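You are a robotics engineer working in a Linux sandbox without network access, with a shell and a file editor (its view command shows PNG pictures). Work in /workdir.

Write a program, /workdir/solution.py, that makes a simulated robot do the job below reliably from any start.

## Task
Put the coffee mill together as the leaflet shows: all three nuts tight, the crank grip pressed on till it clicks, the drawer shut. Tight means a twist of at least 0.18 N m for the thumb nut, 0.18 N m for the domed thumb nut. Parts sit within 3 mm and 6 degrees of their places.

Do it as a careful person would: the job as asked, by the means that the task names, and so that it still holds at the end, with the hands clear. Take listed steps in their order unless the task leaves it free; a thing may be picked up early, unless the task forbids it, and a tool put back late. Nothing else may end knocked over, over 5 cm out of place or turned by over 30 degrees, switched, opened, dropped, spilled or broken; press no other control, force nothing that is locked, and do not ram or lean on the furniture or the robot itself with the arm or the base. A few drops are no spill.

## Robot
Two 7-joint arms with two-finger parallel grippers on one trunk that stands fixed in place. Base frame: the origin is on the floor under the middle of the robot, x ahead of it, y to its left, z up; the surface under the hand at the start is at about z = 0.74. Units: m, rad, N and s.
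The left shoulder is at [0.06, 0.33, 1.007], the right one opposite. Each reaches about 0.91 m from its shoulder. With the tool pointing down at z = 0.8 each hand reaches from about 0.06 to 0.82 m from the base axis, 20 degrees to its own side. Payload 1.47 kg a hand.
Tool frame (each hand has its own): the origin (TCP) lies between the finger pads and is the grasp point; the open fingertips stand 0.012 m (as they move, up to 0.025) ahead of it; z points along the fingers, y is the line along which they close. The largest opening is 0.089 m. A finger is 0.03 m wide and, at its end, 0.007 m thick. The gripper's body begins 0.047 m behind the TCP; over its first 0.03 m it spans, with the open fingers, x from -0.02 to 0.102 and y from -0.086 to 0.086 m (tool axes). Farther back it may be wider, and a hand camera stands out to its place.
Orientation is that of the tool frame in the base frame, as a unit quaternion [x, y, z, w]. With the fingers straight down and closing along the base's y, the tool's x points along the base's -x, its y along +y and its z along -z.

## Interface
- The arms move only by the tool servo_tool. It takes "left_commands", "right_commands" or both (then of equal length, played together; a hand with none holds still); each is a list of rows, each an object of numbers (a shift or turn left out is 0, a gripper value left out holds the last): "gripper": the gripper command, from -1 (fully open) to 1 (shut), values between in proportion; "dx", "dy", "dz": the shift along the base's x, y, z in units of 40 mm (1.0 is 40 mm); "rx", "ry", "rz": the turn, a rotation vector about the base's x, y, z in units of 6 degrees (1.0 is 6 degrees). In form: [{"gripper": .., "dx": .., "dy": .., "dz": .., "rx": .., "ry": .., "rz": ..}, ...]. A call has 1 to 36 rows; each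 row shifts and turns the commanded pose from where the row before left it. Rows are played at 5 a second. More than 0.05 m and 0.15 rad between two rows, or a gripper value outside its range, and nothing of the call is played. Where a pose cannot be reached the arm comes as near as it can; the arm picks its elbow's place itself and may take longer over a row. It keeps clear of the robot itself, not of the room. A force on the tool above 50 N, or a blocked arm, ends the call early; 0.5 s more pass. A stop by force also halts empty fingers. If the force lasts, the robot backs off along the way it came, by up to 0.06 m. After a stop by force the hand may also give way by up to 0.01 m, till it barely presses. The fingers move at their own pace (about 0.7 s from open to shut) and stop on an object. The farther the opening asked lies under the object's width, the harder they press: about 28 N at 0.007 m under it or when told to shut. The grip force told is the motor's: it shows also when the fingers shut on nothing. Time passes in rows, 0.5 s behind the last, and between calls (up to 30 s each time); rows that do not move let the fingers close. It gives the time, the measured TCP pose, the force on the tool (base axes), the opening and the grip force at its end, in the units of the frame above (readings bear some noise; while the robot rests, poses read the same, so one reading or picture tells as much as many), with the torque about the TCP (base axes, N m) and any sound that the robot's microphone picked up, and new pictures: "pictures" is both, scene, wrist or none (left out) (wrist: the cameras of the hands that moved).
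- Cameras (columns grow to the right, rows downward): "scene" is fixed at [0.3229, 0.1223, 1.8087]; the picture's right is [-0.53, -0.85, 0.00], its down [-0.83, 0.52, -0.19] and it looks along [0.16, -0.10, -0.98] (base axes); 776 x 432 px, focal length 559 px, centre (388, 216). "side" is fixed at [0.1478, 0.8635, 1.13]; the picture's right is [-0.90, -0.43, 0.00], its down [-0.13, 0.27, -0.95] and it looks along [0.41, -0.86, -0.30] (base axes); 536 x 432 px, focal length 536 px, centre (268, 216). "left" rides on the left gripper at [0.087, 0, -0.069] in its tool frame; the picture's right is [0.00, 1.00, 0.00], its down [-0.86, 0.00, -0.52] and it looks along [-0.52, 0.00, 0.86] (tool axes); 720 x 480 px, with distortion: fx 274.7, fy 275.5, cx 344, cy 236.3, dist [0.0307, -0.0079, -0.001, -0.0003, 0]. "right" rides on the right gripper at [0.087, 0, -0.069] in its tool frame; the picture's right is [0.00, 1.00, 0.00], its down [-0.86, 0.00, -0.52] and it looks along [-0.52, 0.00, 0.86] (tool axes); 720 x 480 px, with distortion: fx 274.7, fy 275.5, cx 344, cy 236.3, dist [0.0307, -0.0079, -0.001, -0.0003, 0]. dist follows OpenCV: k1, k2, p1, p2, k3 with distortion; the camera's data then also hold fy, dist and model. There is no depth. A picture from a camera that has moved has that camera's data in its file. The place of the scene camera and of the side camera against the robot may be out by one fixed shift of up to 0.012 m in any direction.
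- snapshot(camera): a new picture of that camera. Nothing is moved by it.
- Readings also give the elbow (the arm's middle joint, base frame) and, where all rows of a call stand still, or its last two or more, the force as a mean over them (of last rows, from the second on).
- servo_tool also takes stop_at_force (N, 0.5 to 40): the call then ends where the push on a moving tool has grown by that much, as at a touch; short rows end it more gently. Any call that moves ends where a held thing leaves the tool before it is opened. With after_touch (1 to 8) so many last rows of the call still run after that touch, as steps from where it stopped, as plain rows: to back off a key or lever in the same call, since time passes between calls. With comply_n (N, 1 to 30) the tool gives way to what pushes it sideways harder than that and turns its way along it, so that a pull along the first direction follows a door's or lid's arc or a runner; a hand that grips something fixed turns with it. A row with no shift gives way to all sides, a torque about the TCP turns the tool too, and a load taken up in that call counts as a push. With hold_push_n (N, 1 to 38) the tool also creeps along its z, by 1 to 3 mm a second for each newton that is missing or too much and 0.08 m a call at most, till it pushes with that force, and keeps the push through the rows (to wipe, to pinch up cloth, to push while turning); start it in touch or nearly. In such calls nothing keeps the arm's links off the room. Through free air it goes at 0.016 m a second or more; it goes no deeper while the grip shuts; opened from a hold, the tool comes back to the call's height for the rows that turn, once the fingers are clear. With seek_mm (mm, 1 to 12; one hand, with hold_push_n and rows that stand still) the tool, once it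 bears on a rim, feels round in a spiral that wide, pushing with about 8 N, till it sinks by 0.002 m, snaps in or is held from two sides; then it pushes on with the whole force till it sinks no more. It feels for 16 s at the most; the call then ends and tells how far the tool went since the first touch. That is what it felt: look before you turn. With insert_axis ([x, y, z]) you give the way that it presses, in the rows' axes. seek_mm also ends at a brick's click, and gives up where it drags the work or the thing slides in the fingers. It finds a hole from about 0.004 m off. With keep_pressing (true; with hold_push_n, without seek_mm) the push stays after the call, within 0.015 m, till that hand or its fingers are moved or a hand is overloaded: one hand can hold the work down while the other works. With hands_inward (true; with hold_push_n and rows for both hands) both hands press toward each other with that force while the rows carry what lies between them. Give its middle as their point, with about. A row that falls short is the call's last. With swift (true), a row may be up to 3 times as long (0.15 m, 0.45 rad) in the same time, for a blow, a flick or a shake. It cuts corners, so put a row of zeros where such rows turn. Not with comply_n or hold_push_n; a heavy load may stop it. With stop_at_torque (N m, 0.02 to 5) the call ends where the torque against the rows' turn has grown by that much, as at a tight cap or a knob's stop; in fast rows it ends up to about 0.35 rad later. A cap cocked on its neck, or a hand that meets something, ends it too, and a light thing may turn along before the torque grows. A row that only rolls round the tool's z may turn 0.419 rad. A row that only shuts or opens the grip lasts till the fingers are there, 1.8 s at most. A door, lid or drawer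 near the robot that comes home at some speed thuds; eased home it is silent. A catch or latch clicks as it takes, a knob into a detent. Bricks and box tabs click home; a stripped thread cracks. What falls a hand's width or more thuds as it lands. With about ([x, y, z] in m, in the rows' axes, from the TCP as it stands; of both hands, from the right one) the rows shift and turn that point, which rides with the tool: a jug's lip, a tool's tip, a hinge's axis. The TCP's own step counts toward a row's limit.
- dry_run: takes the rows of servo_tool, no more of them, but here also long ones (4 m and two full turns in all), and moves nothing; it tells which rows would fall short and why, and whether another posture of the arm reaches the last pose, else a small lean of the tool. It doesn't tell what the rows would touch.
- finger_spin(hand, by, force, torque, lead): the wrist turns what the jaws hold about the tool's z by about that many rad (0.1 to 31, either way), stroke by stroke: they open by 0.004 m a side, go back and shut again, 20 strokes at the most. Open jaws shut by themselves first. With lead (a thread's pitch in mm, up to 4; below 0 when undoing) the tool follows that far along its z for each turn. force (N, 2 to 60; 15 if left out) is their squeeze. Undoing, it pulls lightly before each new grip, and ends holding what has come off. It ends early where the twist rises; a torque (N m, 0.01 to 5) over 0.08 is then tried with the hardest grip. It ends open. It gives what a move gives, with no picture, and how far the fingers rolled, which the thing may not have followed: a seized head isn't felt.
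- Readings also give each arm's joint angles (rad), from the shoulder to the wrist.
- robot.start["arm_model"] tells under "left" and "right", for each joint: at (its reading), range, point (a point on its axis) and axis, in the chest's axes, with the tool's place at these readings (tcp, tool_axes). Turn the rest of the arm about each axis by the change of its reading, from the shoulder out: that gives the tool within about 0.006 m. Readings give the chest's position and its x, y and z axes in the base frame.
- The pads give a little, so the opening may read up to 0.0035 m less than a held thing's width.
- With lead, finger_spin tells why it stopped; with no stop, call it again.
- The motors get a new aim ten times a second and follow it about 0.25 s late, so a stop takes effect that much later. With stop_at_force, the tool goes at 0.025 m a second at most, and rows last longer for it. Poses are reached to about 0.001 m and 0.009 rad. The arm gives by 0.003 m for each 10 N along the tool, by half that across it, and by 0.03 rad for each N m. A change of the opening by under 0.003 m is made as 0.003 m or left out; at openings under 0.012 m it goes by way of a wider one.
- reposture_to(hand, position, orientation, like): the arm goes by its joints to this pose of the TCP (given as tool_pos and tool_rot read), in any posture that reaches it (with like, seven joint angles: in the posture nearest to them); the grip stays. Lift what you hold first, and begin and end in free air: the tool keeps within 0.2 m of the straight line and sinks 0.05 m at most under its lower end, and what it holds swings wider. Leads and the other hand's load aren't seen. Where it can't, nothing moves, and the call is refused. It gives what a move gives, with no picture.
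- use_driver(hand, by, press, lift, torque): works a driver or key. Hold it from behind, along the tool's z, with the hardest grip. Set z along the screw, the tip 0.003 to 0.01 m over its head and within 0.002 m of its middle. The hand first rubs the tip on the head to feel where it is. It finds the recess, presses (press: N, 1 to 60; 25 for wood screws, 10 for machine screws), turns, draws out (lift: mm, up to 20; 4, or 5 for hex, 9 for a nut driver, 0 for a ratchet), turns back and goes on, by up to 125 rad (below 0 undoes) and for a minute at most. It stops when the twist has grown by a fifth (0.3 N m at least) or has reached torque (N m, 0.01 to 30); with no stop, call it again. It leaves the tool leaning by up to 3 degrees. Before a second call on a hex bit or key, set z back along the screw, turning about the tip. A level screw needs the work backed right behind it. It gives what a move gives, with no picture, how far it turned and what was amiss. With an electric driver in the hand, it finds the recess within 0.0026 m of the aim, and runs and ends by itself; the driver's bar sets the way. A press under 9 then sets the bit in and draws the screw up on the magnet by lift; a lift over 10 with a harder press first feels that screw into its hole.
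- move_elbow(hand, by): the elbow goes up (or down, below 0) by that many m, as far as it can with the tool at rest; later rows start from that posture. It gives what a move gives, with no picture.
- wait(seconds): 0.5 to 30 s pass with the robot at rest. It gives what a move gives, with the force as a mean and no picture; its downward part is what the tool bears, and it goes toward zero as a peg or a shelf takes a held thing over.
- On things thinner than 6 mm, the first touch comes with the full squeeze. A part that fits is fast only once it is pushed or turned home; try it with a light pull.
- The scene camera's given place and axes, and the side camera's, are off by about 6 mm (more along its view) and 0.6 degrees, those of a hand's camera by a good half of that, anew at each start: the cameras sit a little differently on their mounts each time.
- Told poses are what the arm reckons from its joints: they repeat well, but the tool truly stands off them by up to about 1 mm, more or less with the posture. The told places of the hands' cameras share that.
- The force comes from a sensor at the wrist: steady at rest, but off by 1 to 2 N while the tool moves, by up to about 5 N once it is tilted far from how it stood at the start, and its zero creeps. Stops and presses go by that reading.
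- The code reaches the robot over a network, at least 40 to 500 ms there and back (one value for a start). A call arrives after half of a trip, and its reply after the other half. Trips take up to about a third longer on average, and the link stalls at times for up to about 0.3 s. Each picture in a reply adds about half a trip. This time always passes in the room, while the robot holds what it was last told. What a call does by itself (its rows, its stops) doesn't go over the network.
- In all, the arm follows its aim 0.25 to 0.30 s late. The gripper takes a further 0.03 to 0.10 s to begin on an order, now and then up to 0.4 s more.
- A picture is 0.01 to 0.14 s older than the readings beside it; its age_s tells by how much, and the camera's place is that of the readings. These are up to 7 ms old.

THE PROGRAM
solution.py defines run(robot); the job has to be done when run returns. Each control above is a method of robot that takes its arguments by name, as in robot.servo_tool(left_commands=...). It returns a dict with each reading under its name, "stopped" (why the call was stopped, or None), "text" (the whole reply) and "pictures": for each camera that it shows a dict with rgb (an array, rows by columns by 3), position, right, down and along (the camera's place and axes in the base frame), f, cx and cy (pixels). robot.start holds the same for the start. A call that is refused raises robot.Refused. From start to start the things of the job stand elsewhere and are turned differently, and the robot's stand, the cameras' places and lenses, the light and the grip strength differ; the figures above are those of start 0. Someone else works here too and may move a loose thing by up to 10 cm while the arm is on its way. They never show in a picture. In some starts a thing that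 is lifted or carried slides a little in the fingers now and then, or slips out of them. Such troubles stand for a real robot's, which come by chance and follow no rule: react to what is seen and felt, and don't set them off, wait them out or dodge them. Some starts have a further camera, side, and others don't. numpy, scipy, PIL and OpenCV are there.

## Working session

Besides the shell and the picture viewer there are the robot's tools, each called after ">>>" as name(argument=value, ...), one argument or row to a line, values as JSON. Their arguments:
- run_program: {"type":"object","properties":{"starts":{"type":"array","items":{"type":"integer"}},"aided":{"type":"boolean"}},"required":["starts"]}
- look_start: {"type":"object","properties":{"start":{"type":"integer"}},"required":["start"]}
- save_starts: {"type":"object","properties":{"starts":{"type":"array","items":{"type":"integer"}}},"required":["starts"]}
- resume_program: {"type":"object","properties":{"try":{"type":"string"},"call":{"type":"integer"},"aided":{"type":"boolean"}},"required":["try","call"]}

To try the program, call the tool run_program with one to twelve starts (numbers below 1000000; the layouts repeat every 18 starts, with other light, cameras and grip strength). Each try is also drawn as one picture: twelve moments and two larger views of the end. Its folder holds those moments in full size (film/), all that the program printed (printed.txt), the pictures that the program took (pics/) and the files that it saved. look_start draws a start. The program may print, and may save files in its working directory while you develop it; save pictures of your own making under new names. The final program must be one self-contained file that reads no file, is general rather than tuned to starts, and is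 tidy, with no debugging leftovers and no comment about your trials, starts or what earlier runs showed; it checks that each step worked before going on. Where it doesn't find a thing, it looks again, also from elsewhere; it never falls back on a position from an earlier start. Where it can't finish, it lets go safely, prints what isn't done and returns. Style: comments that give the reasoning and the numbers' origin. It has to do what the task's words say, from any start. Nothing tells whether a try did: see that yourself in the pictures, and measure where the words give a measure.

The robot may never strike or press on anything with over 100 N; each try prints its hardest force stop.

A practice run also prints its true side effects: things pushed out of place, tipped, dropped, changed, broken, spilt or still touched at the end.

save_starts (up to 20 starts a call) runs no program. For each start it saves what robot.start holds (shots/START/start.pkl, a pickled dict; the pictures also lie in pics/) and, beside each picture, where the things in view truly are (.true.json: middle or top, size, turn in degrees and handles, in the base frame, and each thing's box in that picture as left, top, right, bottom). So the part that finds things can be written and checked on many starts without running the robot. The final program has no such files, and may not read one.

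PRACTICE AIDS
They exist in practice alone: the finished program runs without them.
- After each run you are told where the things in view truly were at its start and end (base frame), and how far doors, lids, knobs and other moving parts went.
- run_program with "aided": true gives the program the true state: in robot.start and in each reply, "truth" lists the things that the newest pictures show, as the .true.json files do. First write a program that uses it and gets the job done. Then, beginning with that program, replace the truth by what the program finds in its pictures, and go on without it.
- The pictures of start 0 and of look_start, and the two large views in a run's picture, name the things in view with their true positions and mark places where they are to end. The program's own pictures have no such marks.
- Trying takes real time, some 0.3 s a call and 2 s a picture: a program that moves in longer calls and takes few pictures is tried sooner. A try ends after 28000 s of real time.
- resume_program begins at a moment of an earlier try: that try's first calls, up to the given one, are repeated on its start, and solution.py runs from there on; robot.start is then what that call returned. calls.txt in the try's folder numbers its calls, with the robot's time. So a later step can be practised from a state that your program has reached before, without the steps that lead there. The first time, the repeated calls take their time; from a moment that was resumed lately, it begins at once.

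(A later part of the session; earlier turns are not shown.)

View /workdir/view/m.png

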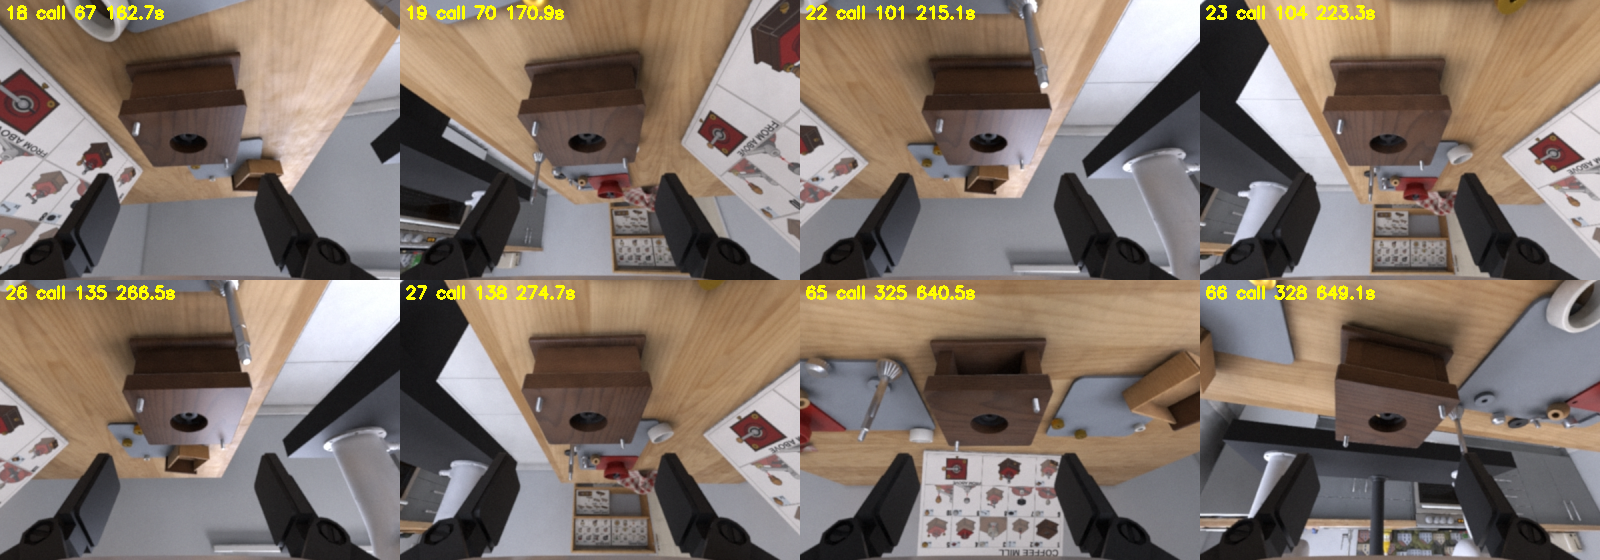

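```bash
cd /workdir; ls src dev; cmp solution.py /tmp/final_v3.py && echo same; cat src/g_bench*
```

```text
dev:
ba.py
ba2.py
ba3.py
cal2.py
cal_ref.pkl
cam.py
close2.py
collect.py
cross.py
data.py
dims.py
e1.py
e2.py
ed.py
far.py
far2.py
far3.py
fing.py
fing2.py
held.py
held2.py
hook.py
last_test.py
lay.py
lg.sh
lib0.py
lib1.py
m0.py
m1.py
mk.sh
mock.py
mont.py
par.sh
picmont.py
poses.pkl
probe.py
probe.sh
rect.py
replay.py
sheet.py
t1.py
t2.py
trace.py
truth.py
tune.py
v.py

src:
a_base.py
b_shapes.py
c_see.py
d_find.py
e_arm.py
f_plan.py
g_bench.py
h_handle.py
i_job.py
same


# ---------------------------------------------------------------- looking and moving over the table

OPEN = 0.089
# The first look round, for the left hand: the place aimed at, the tool's turn from facing away from the
# shoulder, and its tilt. The right hand's is its mirror image about y = 0.12, the middle of the work.
SURVEY = [(0.66, 0.44, 28, -5), (0.52, 0.40, 95, 10), (0.68, 0.34, 170, 28), (0.44, 0.26, 200, 18),
          (0.56, 0.22, 275, 5), (0.70, 0.24, 332, -22)]
# In the order of the search: a thing that is found hides its place from those that may be taken for it.
FIXTURES = ("leaflet", "big board", "small board")
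PARTS = ("hopper", "drawer", "ring", "washer", "nut", "nut", "crank", "spindle", "grip", "bush", "dome")
LOOKALIKES = ("bush", "dome", "crank")      # pale and round, as is the crank's hub


def aimed(target, around, tilt, distance):
    """The tool pose that shows the target 6 degrees above the picture's middle, clear of the fingers."""
    tool = pointing(around, tilt)
    return shift(target) @ tool @ shift(-carry(CAMERA @ turn(X, 6 * DEG), distance * Z))


def within(place, radius):
    return norm(MAP[..., :2] - place[:2]) < radius


class Bench:
    """The robot at the table: what it knows of the things there, and how it gets about among them."""

    def __init__(self, robot):
        self.left, self.right = self.arms = [Arm(robot, name) for name in HANDS]
        self.shapes = make_shapes()
        self.mill, self.things, self.views = None, [], []
        self.bare = self.top = self.near = None     # maps: bare wood, the table's top, and what of that is in reach
        self.reserved = None        # the pose where the mill is built
        self.setbacks, self.chance = 0, np.random.default_rng(0)

    def whim(self, shape):
        """Noise for costs, so that what has gone wrong is not done again in just the same way."""
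        return self.chance.uniform(0, 2 * self.setbacks, shape)

    def others(self, *these):
        return [part for thing in self.things if thing not in these for part in thing.parts if part not in these]

    def relief(self, *without):
        return Relief(carry(part.pose, part.shape.surface) + part.shape.cell / 2 * Z
                      for part in self.others(*without, self.left.part, self.right.part))

    def route(self, arm, start, goal, relief, load=None):
        """Up, across and down to above the goal, as low as keeps 20 mm from all that is known.

        The load is a held part's surface in the tool frame. An empty hand crosses 70 mm above the
        table at least, which clears any part that has been moved into its way.
        """
        across = np.array([start, *arm.path(start, goal, 40 * MM if load is None else 25 * MM, unwind=True)])
        points = hand_points(OPEN, 0) if load is None else np.vstack([hand_points(0.05, 0), load])
        gaps = np.minimum(relief.gap(placed(across, points), relief.WIDE), forearm_gap(arm, across, relief) + 15 * MM)
        lowest = across[:, 2, 3] + 20 * MM - gaps
        end = raised(goal, max(lowest[-1] - goal[2, 3], 0))
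        height = max(lowest.max(), TABLE + 0.095 if load is None else 0)
        across[:, 2, 3] = np.linspace(max(start[2, 3], height), max(goal[2, 3], height), len(across))
        return arm.path(start, across[0], 25 * MM), list(across[1:]), arm.path(across[-1], end, 25 * MM)

    def go(self, arm, goal, width):
        """Follows the route to the goal if the arm can. True if it did."""
        load = arm.part and carry(inverse(arm.grasp), arm.part.shape.skin)
        rise, across, sink = self.route(arm, arm.tool, goal, self.relief(), load)
        if not arm.reaches(rise + across + sink):
            return False
        # The arm cuts corners, so it comes to rest after the rise.
        if rise[-1][2, 3] > arm.tool[2, 3] + MM:
            arm.play(rise)
        arm.play(across + [across[-1]] + sink, width)
        return True

    def travel(self, arm, goal, width=None, alone=True):
        """Takes the tool to the goal, or as near above it as is safe without feeling the way."""
        if alone:
            self.park(self.right if arm is self.left else self.left)
        # The shoulder can wind up bit by bit towards joint 1's end at 3.05 rad; from home it starts afresh.
        if (abs(arm.joints[0]) > 2.3 and not arm.part) or not self.go(arm, goal, width):
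            self.park(arm)
            if not self.go(arm, goal, width):
                raise Trouble(f"the {arm.name} arm can't reach there")

    def park(self, arm):
        if arm.is_home():
            return
        if not self.go(arm, arm.home, None if arm.part else OPEN):
            for _ in range(10):     # with a joint at its end it rises by only a centimetre a call
                with contextlib.suppress(Trouble):
                    arm.rise(max(arm.home[2, 3] - arm.tool[2, 3], MM))
        # A part isn't swung about for less than a quarter turn of the upper arm or the forearm.
        if not arm.is_home() or np.abs(arm.joints[[2, 4]]).max() > (1.5 if arm.part else 0.3):
            arm.unwind()

    def overview(self):
        """Takes pictures of the whole work from all round; a later round aims at slightly other places."""
        scatter, self.views = 0.04 if self.views else 0, []
        for arm, (x, y, around, tilt) in itertools.product(self.arms, SURVEY):
            if not arm.part:
                target = np.array([x, 0.12 + arm.side * (y - 0.12) + self.chance.uniform(-scatter, scatter), TABLE])
                around = math.atan2(*(target - arm.shoulder)[1::-1]) + arm.side * around * DEG
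                # From 0.33 m up the hand passes over all but the leaflet, which is further back.
                self.travel(arm, aimed(target, around, tilt * DEG, 0.33 / math.cos((25 - tilt) * DEG)), OPEN)
                self.views.append(arm.look())

    def look_round(self, thing, count=3, sides=(), without=None):
        """Close pictures of a thing from different sides, or from the given ones, by the hand that does it best."""
        target, relief = thing.middle, self.relief()
        ways = grid(np.arange(0, 360, 15), (-28, -14, 0, 14), (1, 1.2, 1.45, 1.8)).reshape(-1, 3)
        tools = np.array([aimed(target, around * DEG, tilt * DEG, far * (0.15 + thing.shape.radius))
                          for around, tilt, far in ways])
        rays = target + ((tools @ CAMERA)[:, None, :3, 3] - target) * np.linspace(0.08, 0.8, 30)[:, None]
        hidden = self.relief(thing, without).gap(rays, 1) < 0
        blocked = relief.gap(placed(tools, hand_points(OPEN, 0)[::3]), relief.WIDE) < 20 * MM
        offers = []
        for arm in self.arms:
            # A slanting view tells more of how a thing lies.
            costs = strain(arm, tools) + 4 * ways[:, 2] + ways[:, 1] / 20 + 8 * hidden + self.whim(len(ways))
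            costs[blocked | (forearm_gap(arm, tools, relief) < 10 * MM) | bool(arm.part)] = np.inf
            chosen, total = [], int(arm.is_home())
            for side in sides or [None] * count:
                # The camera stands opposite the tool's heading.
                wish = 0 if side is None else (wrap(ways[:, 0] + 180 - side / DEG, 360) / 15) ** 2 + ways[:, 1] / 4
                chosen.append((costs + wish).argmin())
                total += (costs + wish).min()
                costs = costs + 8 * np.exp(-(wrap(ways[:, 0] - ways[chosen[-1], 0], 360) / 60) ** 2)
            offers.append((total, arm, tools[chosen]))
        total, arm, tools = min(offers, key=lambda offer: offer[0])
        if total == np.inf:
            raise Trouble(f"no hand can get a look at the {thing.kind}")
        views, spin = [], Posture(arm.shoulder, arm.tool).spin
        for tool in tools[np.argsort(Posture(arm.shoulder, tools).spin * -np.sign(spin))]:
            self.travel(arm, tool, OPEN)
            views.append(arm.look())
        return views

    def survey(self):
        """Finds everything on the table. The large things also show how each camera sits on its hand."""
        eyes = [arm.eye for arm in self.arms]
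        self.overview()
        for eye in eyes:
            eye.wood = wood_colour([view for view in self.views if view.eye is eye])
        self.bare, self.top = table_maps(self.views)
        # Things beyond the arms' reach can't be parts of the job.
        self.near = self.top & (within(self.left.shoulder, 0.84) | within(self.right.shoulder, 0.84))
        _, body = seek(Thing("body", self.shapes["body"], np.eye(4)), self.views, [], self.near)[0]
        _, body = trace(body.at(levelled(body.pose)), self.views, [], 2)
        fit([body], self.views, (), (6, 3, 1.5, 1), LEVEL, eyes)
        if match(body, self.views, ()) < LIKELY:
            raise Trouble("the mill's body doesn't show")
        self.mill, self.things = body, [body]
        large, small = ([Thing(kind, self.shapes[kind], body.pose) for kind in kinds]
                        for kinds in (PARTS[:1] + FIXTURES, PARTS[1:]))
        doubtful = self.spot(large, [])
        boards = [thing for thing in self.things if "board" in thing.kind]
        fit([body, *boards], self.views, self.things, (6, 3, 1.5, 1), LEVEL, eyes)
        self.confirm(self.spot(small, doubtful))

    def spot(self, things, doubtful):
        """Finds things in the pictures of the whole table. Gives the parts that are in doubt after that."""
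        self.things = [thing for thing in self.things if thing not in things]
        for thing in things:
            part = thing.kind in PARTS
            score, found = seek(thing, self.views, self.others(*doubtful), self.near if part else self.top)[0]
            thing.move(rested(found) if part else levelled(found.pose))
            if part or score > FAINT:
                self.things.append(thing)
            if part and score < SURE:
                doubtful = doubtful + [thing]
        return doubtful

    def confirm(self, parts):
        """Looks closer at some parts: the tallest first, as the hand could hit them while it looks at the rest."""
        parts = sorted(parts, key=lambda part: -part.shape.high[2])
        for k, part in enumerate(parts):
            self.locate(part, parts[k:])

    def rival(self, score, found, views, known):
        """The look-alike, if any, that matches clearly better where a part was found. It is noted there."""
        if found.kind not in LOOKALIKES or not FAINT < score < SURE:
            return None
        offers = [(*search(other, footing(found), views, [thing for thing in known if thing is not other]), other)
                  for other in self.things if other.kind in LOOKALIKES and other.kind != found.kind]
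        for better, there, other in best_first(offers):
            if better > max(score + 0.1, LIKELY) and overlaps(there, [found]):
                other.move(rested(there))
                return other
        return None

    def locate(self, thing, doubtful=()):
        """Makes sure from close by how a loose part lies.

        If it isn't there, the search goes on round that place, then in the pictures of the whole
        table, then twice in new ones.
        """
        last, known = thing.pose, self.others(thing, *doubtful)
        leads, tried, best, found = [(1, thing.at(last))], [], 0, None
        for stage, looks in enumerate((2, 2, 3, 3)):
            if stage > 1:
                self.overview()
            if stage:
                fresh = [~within(place, 15 * MM) for place in tried]
                leads += seek(thing, self.views, known, np.all([self.near, *fresh], 0))
            for _ in range(looks):
                # A place gets a second look only if the match there is good.
                leads = best_first((score, lead) for score, lead in leads if score > best * (best > WEAK) and sum(
                    norm(footing(lead) - place) < 15 * MM for place in tried) < 1 + (score > LIKELY))
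                if not leads:
                    break
                thing.move(leads.pop(0)[1].pose)
                tried.append(footing(thing))
                with contextlib.suppress(Trouble):      # a place that no hand can look at is of no use
                    views = self.look_round(thing)
                    closer = search(thing, tried[-1], views, known, 80, twins(thing))
                    if rival := self.rival(*closer, views, known):
                        known.append(rival)
                    else:
                        best, found = best_first([(best, found), closer])[0]
                    if best > LIKELY:
                        return thing.move(rested(found))
                    nearby = seek(thing, views, known, self.near & within(thing.middle, 0.15), 6)
                    leads += [lead for lead in nearby if lead[0] > WEAK]
            # In glare or deep shade a weak match will do, once the whole table has shown nothing better.
            if stage and best > WEAK:
                return thing.move(rested(found))
        thing.move(last)
        raise Lost(f"the {thing.kind} can't be found")

    def locate_mill(self, views):
        """Fits the mill to the views; if it has been pushed away, finds it again."""
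        mill = self.mill
        for attempt in range(3):
            level, others = mill.at(levelled(mill.pose)), self.others(mill)
            score, guess = trace(level, views, others, 1)
            if score < LIKELY:
                score, guess = best_first([(score, guess), trace(level, views, others, 3)])[0]
            if score > FAINT:
                mill.move(guess.pose)
            if score > LIKELY:
                return views
            if attempt:
                self.overview()
            views = self.views if attempt else self.look_round(mill)
        raise Trouble("the mill can't be found")

    def orient_mill(self):
        """Finds on which of two sides the body has its slot; from above it looks the same both ways round."""
        body = self.mill
        views = self.locate_mill(self.look_round(body, sides=[heading(body.pose) + side * DEG for side in (90, -90)]))
        body.move(max((body.pose, body.pose @ turn(Z, 180 * DEG)),
                      key=lambda pose: openness(body.at(pose), views, self.others(body))))
```

```bash
cd /workdir; cat /tmp/r3.py; cat dev/replay.py; cat dev/far.py; cat dev/ed.py
```

```text
exec(open('/workdir/dev/replay.py').read())
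b=bench('runs/040_start90')
_seek=seek
def seek(thing,views,*a):
    r=_seek(thing,views,*a)
    if thing.kind=='body': print('seek',thing.kind,len(views),[(round(float(s),2),t.middle.round(3).tolist(),round(heading(t.pose)/DEG)) for s,t in r[:3]],flush=True)
    return r
b.survey(); print('survey',b.n,b.mill.middle,round(heading(b.mill.pose)/DEG))
V=[b.view(18),b.view(19)]
for views,name in ((b.views,'far'),(V,'close')):
  for q in range(4):
    g=b.mill.at(b.mill.pose@turn(Z,q*90*DEG)); o=b.others(b.mill); e=fit([g],views,o,(2.5,1.5,0.8),LEVEL)
    print(name,round(heading(g.pose)/DEG),'evidence %.0f match %.2f open %.2f'%(e,match(g,views,o),openness(g,views,o)))
pickle.dump(([(t.kind,t.pose) for t in b.things],[(a.eye.mount,a.eye.wood) for a in b.arms],b.near,b.n),open('/tmp/s90.pkl','wb'))
# feeds the pictures of an unaided run to the survey
exec(open('/workdir/dev/v.py').read())
import json
np.set_printoptions(precision=3,suppress=True,linewidth=200)
def picfiles(d): return sorted((f for f in glob.glob(d+'/pics/*.png') if not os.path.basename(f).startswith('000')),key=lambda f:int(os.path.basename(f).split('_')[0]))
def picture(f):
    p=json.load(open(f[:-4]+'.json')); p['rgb']=cv2.imread(f)[:,:,::-1].copy(); return p
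class R:
    Refused=RuntimeError
    start={f'{h}_{k}':v for h in HANDS for k,v in (('tool_pos',[0.4,0,1]),('tool_rot',[0,1,0,0]),('wrist_force',[0,0,0]),('ft_torque',[0,0,0]),('joint angles',[0]*7),('gripper_width',0.089))}
def bench(d):
    global make_shapes
    make_shapes=lambda:S
    b=Job(R()); F=picfiles(d); b.n=0; b.F=F
    def view(n):
        f=F[n]; h='left' if 'left' in f else 'right'
        v=View(picture(f),(b.left if h=='left' else b.right).eye,0.089); v.number=n; return v
    def look(arm): b.n+=1; return view(b.n-1)
    b.view=view; Arm.look=look; Bench.travel=lambda *a,**k:None
    return b
exec(open('dev/v.py').read())
def runs():
    out=[]
    for d in sorted(glob.glob('runs/02[6-9]_*')+glob.glob('runs/03[1-9]_*')+glob.glob('runs/0[4-9]*_*')):
        if os.path.exists(d+'/v012.pkl') and os.path.exists(d+'/log.txt') and 'STEP 0' in open(d+'/log.txt').read(300): out.append(d)
    return out
def setup(d):
    E={h:Eye() for h in HANDS}; V=load(d,range(12),E)
    n=len(glob.glob(d+'/v[0-9]*.pkl'))
    D=pickle.load(open(d+'/v012.pkl','rb'))
    T={}
    for v in V:
        for t in v.d['truth']: T[(t['name'],round(t['centre'][0],2),round(t['centre'][1],2))]=t
    for h in HANDS: E[h].mount=np.eye(4); E[h].wood=wood_colour([v for v in V if v.eye is E[h]])
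    bare,top=table_maps(V); near=top&(within(SHOULDER,0.84)|within(SHOULDER*(1,-1,1),0.84))
    things=[Thing(k,S[k],p) for k,p in D['things']]; body=things[0]
    fit([body],V,(),(6,3,1.5,1),LEVEL,list(E.values()))
    return V,list(T.values()),things,near,top
def _f(f): return '/workdir/' + (f if '/' in f else f'src/{f}.py')
def sub(f, a, b, n=1):
    f=_f(f); s=open(f).read(); assert s.count(a)>=1, (f,a); assert n==0 or s.count(a)==n, (f,a,s.count(a)); open(f,'w').write(s.replace(a,b))
def between(f, a, b, new):
    """replace from the start of a up to the start of b (None: the end)"""
    f=_f(f); s=open(f).read(); i=s.index(a); j=s.index(b,i+1) if b else len(s); open(f,'w').write(s[:i]+new+s[j:])
```

```bash
cd /workdir; cat src/c_see.py src/d_find.py
```

```text
# ---------------------------------------------------------------- pictures

def finger_reach(width):
    """How far the fingertips stand ahead of the TCP: they swing on 55 mm links as they close."""
    return 0.0246 - (0.055 - math.sqrt(0.055 ** 2 - (width / 2 - 0.009) ** 2))


def finger_corners(width):
    """Corners of the convex pieces of both fingers, pad and links, in the tool frame."""
    tip, inner = finger_reach(width), width / 2
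    sections = [[(0.015, 0, 0.007, 0), (0.015, 0, 0.009, -0.02), (0.015, 0, 0.012, -0.039)],
                [(0.016, 0.002, 0.014, -0.034), (0.019, 0, 0.034, -0.052), (0.019, 0, 0.04, -0.075)]]
    return [np.array([(sx * x, side * (inner + y), tip + z) for x, *ys, z in piece for y in ys for sx in (-1, 1)])
            for piece in sections for side in (-1, 1)]


def sample(image, pixels):
    """Values of the image at pixel positions (..., 2), interpolated."""
    flat = pixels.reshape(-1, 2).astype(np.float32)
    padded = np.resize(flat, (len(flat) // 1000 + 1, 1000, 2))
    values = cv2.remap(image, padded, None, cv2.INTER_LINEAR, borderMode=cv2.BORDER_REPLICATE)
    return values.reshape(-1, *image.shape[2:])[:len(flat)].reshape(pixels.shape[:-1] + image.shape[2:])


def doubled(ways):
    """Unit vectors at twice their angle, which makes opposite ways alike."""
    return np.stack([ways[..., 0] ** 2 - ways[..., 1] ** 2, 2 * ways[..., 0] * ways[..., 1]], -1)


class Eye:
    """What is learnt of a hand's camera: how it sits off its told place, and how it tints."""

    def __init__(self):
        self.mount = np.eye(4)
        self.wood = np.ones(3, np.float32)


# The hand cameras in the tool frame, from the task: right, down, along and place.
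CAMERA = shift(0.0868, 0, -0.069) @ turn(Y, -31.14 * DEG) @ turn(Z, 90 * DEG)


# Each material's usual colour and its spread, against the table's wood under the same light:
# the logarithms of brightness, of red over green and of green over blue.
COLOURS = {
    "wood": ((0.1, 0, 0), (0.7, 0.11, 0.13)), "beech": ((-0.3, 0.07, 0.07), (0.9, 0.12, 0.16)),
    "walnut": ((-1.9, 0.18, -0.1), (0.6, 0.2, 0.3)), "red": ((-1.7, 1.45, -0.43), (0.9, 0.4, 0.3)),
    "brass": ((-1.0, 0.07, 1.25), (1.0, 0.25, 0.45)), "steel": ((-0.1, -0.4, -0.66), (0.9, 0.2, 0.24)),
    "iron": ((-2.3, -0.3, -0.62), (0.9, 0.25, 0.25)), "black": ((-1.7, -0.41, -0.7), (0.55, 0.16, 0.18)),
    "ceramic": ((0.4, -0.38, -0.56), (0.8, 0.11, 0.12)), "white": ((0.6, -0.42, -0.63), (0.8, 0.11, 0.12)),
    "grey": ((0.05, -0.5, -0.78), (0.6, 0.13, 0.13)), "paper": ((0.95, -0.41, -0.63), (0.5, 0.11, 0.11)),
}


class View:
    """One picture of a hand's camera, without distortion and in linear light."""

    def __init__(self, picture, eye, width):
        self.eye, self.width = eye, width
        self.told = shift(picture["position"])
        self.told[:3, :3] = Rotation.from_matrix(
            np.column_stack([picture[axis] for axis in ("right", "down", "along")])).as_matrix()
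        self.focal = np.array([picture["f"], picture.get("fy", picture["f"])])
        self.centre = np.array([picture["cx"], picture["cy"]])
        self.size = np.array(picture["rgb"].shape[1::-1])
        lens = np.array([[self.focal[0], 0, self.centre[0]], [0, self.focal[1], self.centre[1]], [0, 0, 1]])
        source = cv2.initUndistortRectifyMap(lens, np.array(picture.get("dist", np.zeros(5)), float), None, lens,
                                             tuple(self.size.tolist()), cv2.CV_32FC2)[0]
        linear = (picture["rgb"].astype(np.float32) / 255) ** 2.2
        self.light = cv2.GaussianBlur(cv2.remap(linear, source, None, cv2.INTER_CUBIC), (0, 0), 0.6).clip(0)
        self.outside = ((source < 3) | (source > self.size - 4)).any(-1)
        self.outside[-int(0.1 * self.size[1]):] = True      # the palm fills the lowest tenth
        fingers = np.zeros(self.outside.shape, np.uint8)
        for corners in finger_corners(width):
            seen = carry(inverse(CAMERA @ eye.mount), corners)
            cv2.fillConvexPoly(fingers, cv2.convexHull(self.pixels(seen).astype(np.int32)), 1)
        self.fingers = cv2.dilate(fingers, np.ones((15, 15))) > 0

    @property
    def pose(self):
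        return self.told @ self.eye.mount

    def from_tool(self):
        """The same picture in the tool's frame, where a held part stands still."""
        view = copy.copy(self)
        view.told = CAMERA
        return view

    def pixels(self, seen):
        return seen[..., :2] / np.maximum(seen[..., 2:], 0.01) * self.focal + self.centre

    def project(self, points):
        return self.pixels(carry(inverse(self.pose), points))

    def scale(self, points):
        """Pixels for each mm at the points."""
        return self.focal[0] * MM / np.maximum(norm(points - self.pose[:3, 3]), 0.08)

    def motion(self, points):
        """Pixels moved for each metre that the points move: (n, 2, 3)."""
        seen, axes = carry(inverse(self.pose), points), self.pose[:3, :3].T
        return (axes[:2] - (seen[:, :2] / seen[:, 2:])[..., None] * axes[2]) * (self.focal / seen[:, 2:])[..., None]

    def shows(self, points):
        """Which points lie in the picture and aren't behind the gripper."""
        seen = carry(inverse(self.pose), points)
        column, row = np.moveaxis(np.clip(self.pixels(seen), 0, self.size - 1).astype(int), -1, 0)
        between_pads = np.abs(carry(CAMERA @ self.eye.mount, seen)[..., 1]) < self.width / 2 - 1.5 * MM
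        return (seen[..., 2] > 0.04) & ~self.outside[row, column] & (between_pads | ~self.fingers[row, column])

    @functools.lru_cache(14)
    def field(self, blur):
        """Edge directions as doubled angles, so that both polarities add up; length 0 to 1."""
        tone = cv2.log(self.light / self.eye.wood + 0.05)
        gx, gy = (cv2.Sobel(tone, -1, *order, scale=1 / 8) for order in ((1, 0), (0, 1)))
        xx, yy, xy = (cv2.transform(a * b, np.full((1, 3), 1 / 3)) for a, b in ((gx, gx), (gy, gy), (gx, gy)))
        field = np.dstack([xx - yy, 2 * xy]) / (xx + yy + 0.06 ** 2)[..., None]     # 6 % a pixel is half an edge
        field[self.outside] = 0
        return cv2.GaussianBlur(field, (0, 0), blur)

    @functools.lru_cache(8)
    def rings(self, radius):
        """How well the edges round each pixel run in a ring of about that many pixels."""
        span = np.arange(-int(1.6 * radius), int(1.6 * radius) + 1)
        way = grid(span, span)[..., ::-1]
        ring = np.exp(-0.5 * ((norm(way) / radius - 1.05) / 0.2) ** 2)
        kernel = doubled(unit(way)) * ring[..., None] / ring.sum()
        return sum(cv2.filter2D(self.field(0.7)[..., k], -1, kernel[..., k]) for k in (0, 1))

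    @functools.lru_cache(20)
    def likeness(self, material):
        """How much each pixel looks like the material, from 0 to 1."""
        mixes = np.array([[1 / 3, 1 / 3, 1 / 3], [1, -1, 0], [0, 1, -1]])
        usual, spread = np.array(COLOURS[material])
        off = cv2.transform(cv2.log(self.light / self.eye.wood + 0.02), np.c_[mixes, -usual] / spread[:, None])
        return 1 / (1 + cv2.transform(off ** 2, np.full((1, 3), 1 / 6)) ** 2)


class Thing:
    """A part or a piece of the surroundings, with the pose where it was last seen."""

    def __init__(self, kind, shape, pose):
        self.kind, self.shape, self.pose = kind, shape, pose
        self.riders = []        # the parts that are mounted on it

    def move(self, pose):
        for rider in self.riders:
            rider.pose = pose @ inverse(self.pose) @ rider.pose
        self.pose = pose

    def at(self, pose):
        twin = Thing(self.kind, self.shape, self.pose)
        twin.riders = [rider.at(rider.pose) for rider in self.riders]
        twin.move(pose)
        return twin

    @property
    def parts(self):
        return [self, *self.riders]

    @property
    def middle(self):
        return carry(self.pose, self.shape.middle)

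    @property
    def skin(self):
        return carry(self.pose, self.shape.skin)

    def distance(self, points):
        return self.shape.distance(carry(inverse(self.pose), points))


RAY_STEPS = np.cumsum(np.linspace(1.5, 7, 48)) * MM      # fine near the point, 0.2 m in all


def in_sight(view, thing, points, outward, others):
    """Which points of the thing's surface the camera sees."""
    start = points + outward * thing.shape.cell
    ray = unit(view.pose[:3, 3] - start)
    clear = view.shows(points)
    for other in {thing, *others}:
        towards = other.middle - start
        along = (towards * ray).sum(-1)
        near = clear & (norm(towards - along.clip(0, RAY_STEPS[-1])[:, None] * ray) < other.shape.radius)
        if near.any():
            steps = RAY_STEPS[RAY_STEPS < along[near].max() + other.shape.radius]
            passed = start[near, None] + ray[near, None] * steps[:, None]
            clear[near] = (other.distance(passed) > 0).all(-1)
    return clear


def visible_edges(view, thing, others=(), pitch=2.5):
    """Points on the edges that the camera sees, some pixels apart, and the edges' normals in the picture."""
    point, tangent, first, second = thing.shape.edges.transpose(1, 0, 2)
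    ray = carry(inverse(thing.pose), view.pose[:3, 3]) - point
    chosen = np.flatnonzero((first * ray).sum(-1) * (second * ray).sum(-1) <= 0)
    share = 2 * thing.shape.cell * view.focal[0] / norm(ray[chosen]) / pitch
    chosen = chosen[np.arange(len(chosen)) * 0.618034 % 1 < share]      # the golden ratio thins evenly
    axes = thing.pose[:3, :3].T
    points = carry(thing.pose, point[chosen])
    clear = np.flatnonzero(in_sight(view, thing, points, thing.shape.edge_out[chosen] @ axes, others))
    # Edges that fall together in the picture count once.
    clear = clear[np.unique(np.rint(view.project(points[clear]) / pitch) @ (1, 1000), return_index=True)[1]]
    along = unit(np.einsum("nij,nj->ni", view.motion(points[clear]), tangent[chosen[clear]] @ axes))
    return points[clear], along[:, ::-1] * (-1, 1)


def visible_skin(view, thing, others=(), most=200):
    """Points on the faces that the camera sees, and their materials."""
    points = carry(thing.pose, thing.shape.skin[:most])
    outward = thing.shape.skin_out[:most] @ thing.pose[:3, :3].T
    facing = np.flatnonzero((outward * unit(view.pose[:3, 3] - points)).sum(-1) > 0.3)
    chosen = facing[in_sight(view, thing, points[facing], outward[facing], others)]
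    return points[chosen], thing.shape.materials[chosen]


def edges_across(view, points, normals, half):
    """The picture's edges along each point's normal: how many pixels off, and how clear (0 to 1)."""
    steps = np.arange(-half - 1, half + 2)
    strip = view.project(points)[:, None] + steps[:, None] * normals[:, None]
    aside = normals[:, None, ::-1] * (-1, 1)
    left, right = (sample(view.light, strip + side * aside) / view.eye.wood for side in (-1, 1))
    level = ndimage.uniform_filter1d((left + right).mean(-1) / 2, 7, axis=1, mode="nearest") + 0.05
    slope = np.sqrt((np.gradient((left + right) / 2, axis=1) ** 2).mean(-1))
    contrast = (slope ** 2 - (((right - left) / 2) ** 2).mean(-1)).clip(0) / level ** 2
    before, here, after = slope[:, :-2], slope[:, 1:-1], slope[:, 2:]
    peak = (here >= before) & (here > after)
    offsets = steps[1:-1] + peak * (after - before) / (2 * (2 * here - before - after).clip(1e-9))
    return offsets, peak * (contrast / (contrast + 0.06 ** 2))[:, 1:-1]


def doubt(place, angle):
    """The information of a pose that is known to so many mm and degrees."""
    return np.diag(1 / np.r_[np.ones(3) * place * MM, np.ones(3) * angle * DEG] ** 2)


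def fit(things, views, others=(), spreads=(2.5, 1), prior=doubt(5, 10), eyes=()):
    """Moves the things, and the given eyes on their mounts, till the edges lie on those in the views.

    In each round every point is drawn to the picture's edges near it, within a spread (mm) that narrows
    to under a pixel. Each view may be off by half a millimetre, as the arm's told pose is. Gives the
    evidence: how much of the pictures' edges is explained, less a charge for edges that don't show,
    bent so that it stays above 0.
    """
    starts, mounts = [thing.pose for thing in things], [eye.mount for eye in eyes]
    count = 6 * (len(things) + len(eyes))
    step = np.zeros(count + 2 * len(views))
    known = block_diag(*[prior] * len(things), *[doubt(5, 0.5)] * len(eyes), np.eye(2 * len(views)) / (0.5 * MM) ** 2)
    for spread in spreads:
        half = int(2 * spread * max(view.scale(thing.middle) for view in views for thing in things)) + 3
        found = []
        for (k, thing), (j, view) in itertools.product(enumerate(things), enumerate(views)):
            points, normals = map(np.vstack, zip(*(visible_edges(view, part, (*thing.parts, *others))
                                                   for part in thing.parts)))
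            if len(points) < 5:
                continue
            push = np.einsum("ni,nij->nj", normals, view.motion(points))
            rows, axes = np.zeros((len(points), len(step))), view.told[:3, :3]
            rows[:, 6 * k:6 * k + 6] = np.hstack([push, np.cross(points - thing.pose[:3, 3], push)])
            rows[:, count + 2 * j:count + 2 * j + 2] = push @ axes[:, :2]
            if view.eye in eyes:
                first = 6 * (len(things) + eyes.index(view.eye))
                rows[:, first:first + 6] = -np.hstack([push @ axes, np.cross(points - view.pose[:3, 3], push) @ axes])
            found.append((rows, *edges_across(view, points, normals, half), spread * view.scale(points)[:, None]))
        if not found:
            return 0
        rows, offsets, clarity, widest = map(np.vstack, zip(*found))
        moved = np.hstack([difference(thing.pose, start) for thing, start in zip(things, starts)]
                          + [difference(eye.mount, mount) for eye, mount in zip(eyes, mounts)] + [0, 0] * len(views))
        step[:count] = 0
        for width in np.geomspace(np.maximum(widest, 1), 0.8, 14):
            merit = clarity * np.exp(-0.5 * ((offsets - (rows @ step)[:, None]) / width) ** 2)
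            # 0.3 stands for "no edge here"; neighbouring points share their errors, so each counts a third.
            shares = merit / (merit.sum(1, keepdims=True) + 0.3) / 3
            step = np.linalg.solve(rows.T @ (rows * shares.sum(1)[:, None]) + known,
                                   rows.T @ (shares * offsets).sum(1) - known @ moved)
        for thing, change in zip(things, step[:count].reshape(-1, 6)):
            thing.move(nudged(thing.pose, change))
        for eye, change in zip(eyes, step[:count].reshape(-1, 6)[len(things):]):
            eye.mount = nudged(eye.mount, change)
    return 3 * np.logaddexp(0, (merit.max(1) - 0.35).sum() / 3)


# ---------------------------------------------------------------- finding things

def agreement(thing, views, others, blur, offsets):
    """How the thing agrees with the views at each of some shifts of it.

    Gives the summed agreement of the edge directions (-1 to 1 each, 0 by chance), their number,
< truncated lines 291-307 >
...)
        edge_count += len(points)
        points, materials = visible_skin(view, part, others)
        for material in set(materials):
            colours += looked_up(view, view.likeness(material), points[materials == material]).sum(0)
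        colour_count += len(points)
    return edges, edge_count, 0.2 + 0.8 * colours / (colour_count + 1)


def match(thing, views, others):
    """How sure it is that the thing is there: over 0.3 as a rule if it is, under 0.25 if not."""
    edges, count, colour = agreement(thing, views, others, 0, np.zeros((1, 3)))
    return edges[0] / (count + 25) * colour[0]      # the 25 keeps a few lucky points from counting


def steadiness(thing, others):
    """1 for a thing that rests, down to a half for one that would float, sink in or topple."""
    points = thing.skin
    gaps = np.min([points[:, 2] - TABLE] + [other.distance(points) + (other.distance(points) > 5 * MM)
                                           for other in others], 0)
    gap = np.percentile(gaps, 0.3)
    support = cv2.convexHull((points[gaps < max(gap, 0) + 1.5 * MM, :2] / MM).astype(np.float32))
    overhang = -cv2.pointPolygonTest(support, tuple(points[:, :2].mean(0) / MM), True)
    return 0.5 + 0.5 / (1 + (gap / (3 * MM)) ** 2 + (max(overhang, 0) / 5) ** 2)


def headings(step):
    return [turn(Z, angle * DEG) for angle in np.arange(0, 360, step)]


def postures(kind):
    """The ways in which a thing may rest: flat, propped on an edge, on its side or upside down."""
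    def leaning(angle, step):
        return [around @ turn(Y, angle * DEG) for around in headings(step)]

    if kind == "spindle":       # lying, it rests on its cone and its tip
        return [np.eye(4)] + leaning(93, 6) + leaning(98, 6)
    if kind in ("ring", "washer", "bush"):
        return [np.eye(4)] + leaning(20, 60) + leaning(50, 40) + leaning(90, 20)[:9]
    if kind in ("nut", "dome", "grip"):
        return leaning(0, 360) + leaning(25, 60) + leaning(55, 36) + leaning(90, 22.5) + leaning(130, 45) \
            + leaning(180, 360)
    if kind == "crank":
        slants = [np.eye(4)] + [turn(axis, side * DEG) for axis in (25 * X, 9 * Y) for side in (-1, 1)]
        return [around @ slant for around in headings(6) for slant in slants]
    if kind == "leaflet":       # it faces the robot
        return [turn(Z, angle * DEG) for angle in range(-130, -49, 4)]
    return headings(6)[:30 if kind in ("hopper", "small board") else 60]


# For each kind a patch that tells it: material, middle and radius (mm). But for the boards and
# the leaflet the patch has a roundish outline from whichever side it is seen.
MARKS = {
    "body": ("walnut", (0, 0, 86), 26), "hopper": ("red", (0, 0, 48), 39), "drawer": ("beech", (0, 10, 36), 46),
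    "spindle": ("steel", (0, 0, 13), 15), "crank": ("steel", (0, 0, 14), 11), "ring": ("ceramic", (0, 0, 18), 23),
    "washer": ("black", (0, 0, 5), 19), "grip": ("beech", (0, 0, 20), 15), "dome": ("steel", (0, 0, 12), 12),
    "nut": ("brass", (0, 0, 11), 12.5), "bush": ("white", (0, 0, 7), 9),
    "big board": ("grey", (0, 0, 8), 130), "small board": ("grey", (0, 0, 8), 95),
    "leaflet": ("paper", (0, 170, 70), 130),
}
MAP_CELL = 3 * MM
MAP = grid(np.arange(0.22, 1.05, MAP_CELL), np.arange(-0.65, 0.8, MAP_CELL), [TABLE])[:, :, 0]


def from_above(view, height, hiding):
    """The pixels of the map's places at a height, and which of them the view shows past the hiding things."""
    hidden = np.zeros(view.outside.shape, np.uint8)
    for thing in hiding:
        skin = thing.skin
        if skin[:, 2].max() > TABLE + height - 4 * MM:
            cv2.fillConvexPoly(hidden, cv2.convexHull(view.project(skin).astype(np.int32)), 1)
    pixels = view.project(MAP + height * Z)
    return pixels, view.shows(MAP + height * Z) & (sample(hidden, pixels) == 0)


def roundness(view, points, radius):
    """How well the edges round each point run in a ring of that radius."""
    sizes = radius * view.focal[0] / carry(inverse(view.pose), points)[:, 2].clip(0.08, 0.8)
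    steps = np.rint(np.log(sizes) / math.log(1.25)).astype(int)
    result = np.zeros(len(points))
    for step in np.unique(steps):
        result[steps == step] = sample(view.rings(1.25 ** step), view.project(points[steps == step]))
    return result


def likely_places(kind, views, known, region):
    """The places in a region of the map where the views show the kind's patch, likeliest first."""
    material, mark, radius = MARKS[kind]
    hiding = [thing for thing in known if "board" not in thing.kind or "board" in kind]
    heights = (mark[2] + np.array([0, 8, 16] if radius < 50 else [0])) * MM     # also on a board, or on a part there
    colour, ring, seen = np.zeros((3, len(heights), *MAP.shape[:2]))
    for view, (k, height) in itertools.product(views, enumerate(heights)):
        pixels, shown = from_above(view, height, hiding)
        colour[k] += sample(view.likeness(material), pixels) * shown
        ring[k, shown] += roundness(view, MAP[shown] + height * Z, radius * MM) if radius < 50 else 1
        seen[k] += shown
    blur = 0.6 * radius * MM / MAP_CELL
    heat = (ndimage.gaussian_filter(region * colour / (seen + 1), (0, blur, blur)) * ring / (seen + 1)).max(0)
    peaks = np.argwhere((heat == ndimage.maximum_filter(heat, int(radius / 2.5) + 3)) & (heat > 0.1 * heat.max()))
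    return MAP[tuple(peaks[np.argsort(-heat[tuple(peaks.T)])].T)]


def wood_colour(views):
    """The colour of the table: it is what most of the yellower pixels on the map show."""
    points = MAP[::2, ::2].reshape(-1, 3)
    colours = np.vstack([sample(view.light, view.project(points[view.shows(points)])) for view in views]) + 1e-3
    yellow = np.log(colours[:, 1] / colours[:, 2])
    return np.median(colours[yellow > np.percentile(yellow, (10, 90)).mean()], 0)


def table_maps(views):
    """Which places of the map show bare wood, and which lie on the table at all."""
    wood, seen = np.zeros((2, *MAP.shape[:2]))
    for view in views:
        pixels, shown = from_above(view, 0, [])
        wood += sample(view.likeness("wood"), pixels) * shown
        seen += shown
    bare = ndimage.binary_opening(ndimage.median_filter(wood / (seen + 0.3), 5) > 0.35, iterations=4)
    patches, _ = ndimage.label(bare)
    large = bare & (np.bincount(patches.ravel())[patches] > 1000)
    if not large.any():
        raise Trouble("the table doesn't show")
    top = cv2.fillConvexPoly(np.zeros(bare.shape, np.uint8), cv2.convexHull(np.argwhere(large.T).astype(np.int32)), 1)
    return bare, top > 0


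def overlaps(thing, others):
    """Whether the thing and another one would share room, even if a fit is 2.5 mm off in height."""
    def sunk(one, into):
        inner = carry(one.pose, one.shape.skin[:500] - 2 * MM * one.shape.skin_out[:500])
        floor = (-np.inf, -np.inf, TABLE + 2 * MM)      # there is no getting out through the table
        return all((into.distance(np.maximum(inner + error * MM * Z, floor)) < -1 * MM).mean() > 0.06
                   for error in (-2.5, 2.5))

    return any(sunk(thing, other) or sunk(other, thing) for other in others)


def twins(thing):
    """The thing's pose, and the one that is most easily taken for it."""
    if thing.kind in ("spindle", "nut", "dome", "grip"):
        return [thing.pose, thing.pose @ thing.shape.flip]
    return [thing.pose, thing.pose @ shift(THROW * MM, 0, 0) @ turn(Z, 180 * DEG)][:2 if thing.kind == "crank" else 1]


def footing(thing):
    """The place under the thing's patch, low enough that the thing is still tried at its own height."""
    mark = carry(thing.pose, np.array(MARKS[thing.kind][1]) * MM)
    return np.r_[mark[:2], max(TABLE, thing.skin[:, 2].min() - 8 * MM)]


def shifts(reach, step, levels=(0,)):
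    span = np.arange(-reach, reach + 1, step)
    return grid(span, span, levels).reshape(-1, 3) * MM


def rested(thing):
    """The thing's pose without the small errors that resting on the table or on a board rules out."""
    pose, slant = thing.pose, np.cross(thing.pose[:3, 2], Z) * np.sign(thing.pose[2, 2])
    if norm(slant) * thing.shape.radius < 1.5 * MM and abs(pose[2, 2]) > 0.5:
        pose = shift(thing.middle) @ turn(slant) @ shift(-thing.middle) @ pose
    depth = TABLE - thing.at(pose).skin[:, 2].min()
    lift = min(depth, depth + BOARD * MM, key=abs)
    return raised(pose, lift * (abs(lift) < 3 * MM or depth > 0))


def best_shift(thing, views, known, blur, offsets):
    """The thing at the one of the shifts that agrees best with the views, after its score."""
    edges, count, colour = agreement(thing, views, known, blur, offsets)
    scores = (edges - 0.04 * count) * colour
    return scores.max(), thing.at(shift(offsets[scores.argmax()]) @ thing.pose)


def best_first(pairs):
    return sorted(pairs, key=lambda pair: -pair[0])


def search(thing, place, views, known, tries=4, hunches=()):
    """How well the thing matches in its best pose near a place that it may rest on, and the thing there."""
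    _, mark, radius = MARKS[thing.kind]
    # reach and step of the shifts (mm), heights that it may rest on, blur to bridge the steps
    reach, step, levels, blur = (150, 10, [0], 6) if radius > 50 else (28, 4, [0, 8], 2.2) if radius > 25 \
        else (9, 3, [0, 4, 8, 15], 1.3)
    offsets = shifts(reach, step, levels)
    shown = [view.shows(place + mark[2] * MM * Z + offsets).mean() for view in views]
    ranks = np.argsort([-share / norm(view.pose[:3, 3] - place) for share, view in zip(shown, views)])
    views = [views[k] for k in ranks[:8 if radius > 50 else 5] if shown[k] > 0.1]
    if not views:
        return 0, thing
    known = [other for other in known if norm(other.middle - place) < other.shape.radius + 0.15 + reach * MM]
    guesses = []
    for posture in postures(thing.kind):
        centre, lowest = carry(posture, np.array(mark) * MM), carry(posture, thing.shape.skin)[:, 2].min()
        pose = shift(place - (centre[0], centre[1], lowest)) @ posture
        guesses.append(best_shift(thing.at(pose), views[:6 if radius > 50 else 4], known, blur, offsets))
    # A leaning part shows more edges and tends to score higher, so the standing one is always tried too.
    guesses, fitted = guesses[:1] + best_first(guesses[1:])[:tries], []
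    for level in [guess for _, guess in guesses] + [thing.at(pose) for pose in hunches]:
        evidence = fit([level], views, known, (2 * blur, blur, 0.7), doubt((step, step, 1), (0.3, 0.3, 15)))
        fitted.append((evidence, level))
        if radius < 50 and thing.kind != "body":
            free = thing.at(level.pose)
            fitted.append((0.93 * fit([free], views, known, (1.5, 0.7), doubt(5, 15)), free))
    fitted = best_first((evidence * steadiness(guess, known), guess) for evidence, guess in fitted
                        if not overlaps(guess, known))
    return (match(fitted[0][1], views, known), fitted[0][1]) if fitted else (0, thing)


# Matches: no need to go on, enough from close by, enough for want of better, and a sign that it is still there.
SURE, LIKELY, WEAK, FAINT = 0.5, 0.27, 0.2, 0.14


def seek(thing, views, known, region, most=30):
    """The thing at its likeliest places in a region of the map, each after its match, best first."""
    found, radius = [(0, thing)], MARKS[thing.kind][2]
    if radius >= 25:        # a large patch is seldom mistaken, so a few places will do
        most = 5 if radius < 50 else 3
    for place in likely_places(thing.kind, views, known, region)[:most]:
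        found = best_first(found + [search(thing, place, views, known)])
        if found[0][0] > (SURE if len(found) < 8 else LIKELY):
            break
    return found


LEVEL = doubt((5, 5, 0.2), (0.05, 0.05, 4))     # what is known beforehand of a thing that stands on the table


def trace(thing, views, known, scale):
    """Like search, for a thing that stands level and is off its pose by up to 12 mm times the scale's square."""
    angles = 1.7 * scale * np.arange(-3 * scale, 3 * scale + 1)
    guesses = [best_shift(thing.at(thing.pose @ turn(Z, angle * DEG)), views, known, 1.4 * scale,
                          shifts(12 * scale ** 2, 2 * scale)) for angle in angles]
    guesses = [thing.at(thing.pose)] + [guess for _, guess in best_first(guesses)[:scale + 1]]
    _, best = best_first((fit([guess], views, known, (2.5 * scale, 1.5, 0.8), LEVEL), guess) for guess in guesses)[0]
    return match(best, views, known), best


def openness(body, views, known):
    """How much the body's front looks like the drawer's slot: it has edges, and is darker than the wall beside it."""
    edges, count, _ = agreement(body, views, known, 0, np.zeros((1, 3)))
    slot, wall = (carry(body.pose, grid(xs, [-62.5], range(16, 50, 3)).reshape(-1, 3) * MM)
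                  for xs in (range(-38, 39, 4), (-58, -54, -50, 50, 54, 58)))
    front = max(views, key=lambda view: -unit(carry(inverse(body.pose), view.pose[:3, 3]))[1])
    slot, wall = (np.median(sample(front.light, front.project(points)).sum(-1)) + 1e-3 for points in (slot, wall))
    return math.log(wall / slot) + 0.04 * (edges[0] - 0.15 * count)


def fit_held(part, taken, last, view):
    """How a held part sits in the fingers, from a picture of their own camera: its match, and the grasp.

    One picture tells little about distance, so the grasp as it was taken counts most, then the
    one seen last, then those into which the part may have slid since.
    """
    views, pads = [view.from_tool()], (finger_reach(view.width) - 6 * MM) * Z
    # The pads centre the part and square it up; it can only slide between them, and swing about their line.
    lever = np.eye(6)
    lever[:3, 3:] = np.cross(pads - inverse(last)[:3, 3], np.eye(3))
    prior = lever.T @ doubt((1, 0.7, 1), (1, 2.5, 2.5)) @ lever
    down = unit(-view.told[2, :3] @ inverse(CAMERA)[:3, :3] * (1, 0, 1))
    pad = pads + grid(range(-12, 13, 3), [view.width / 2 / MM], range(-15, 6, 2)).reshape(-1, 3) * MM
    slides, slid = np.arange(-4, 42)[:, None] * MM * down, []
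    for angle in (0, 8, -8, 16, -16, 25, -25, 35, -35):
        swung = shift(pads) @ turn(Y, angle * DEG) @ shift(-pads)
        guess, offsets = part.at(swung @ inverse(taken)), np.vstack([slides, slides @ swung[:3, :3].T])
        gaps = guess.distance(pad - offsets[:, None]).min(1)
        slid.append(best_shift(guess, views, (), 1, offsets[gaps < gaps.min() + 1.5 * MM]))     # still on the pad
    starts = [(1, inverse(taken)), (0.85, inverse(last)), (0.8, slid[0][1].pose)] \
        + [(0.4, guess.pose) for _, guess in best_first(slid[1:])[:2]]
    fitted = []
    for weight, start in starts:
        guess = part.at(start)
        evidence = fit([guess], views, (), (2.5, 1.2, 0.7), prior)
        moved = norm(guess.skin - part.at(start).skin).mean()
        fitted.append((weight * evidence / (1 + (moved / (3 * MM)) ** 2), guess))
    best = best_first(fitted)[0][1]
    return match(best, views, ()), inverse(best.pose)
```

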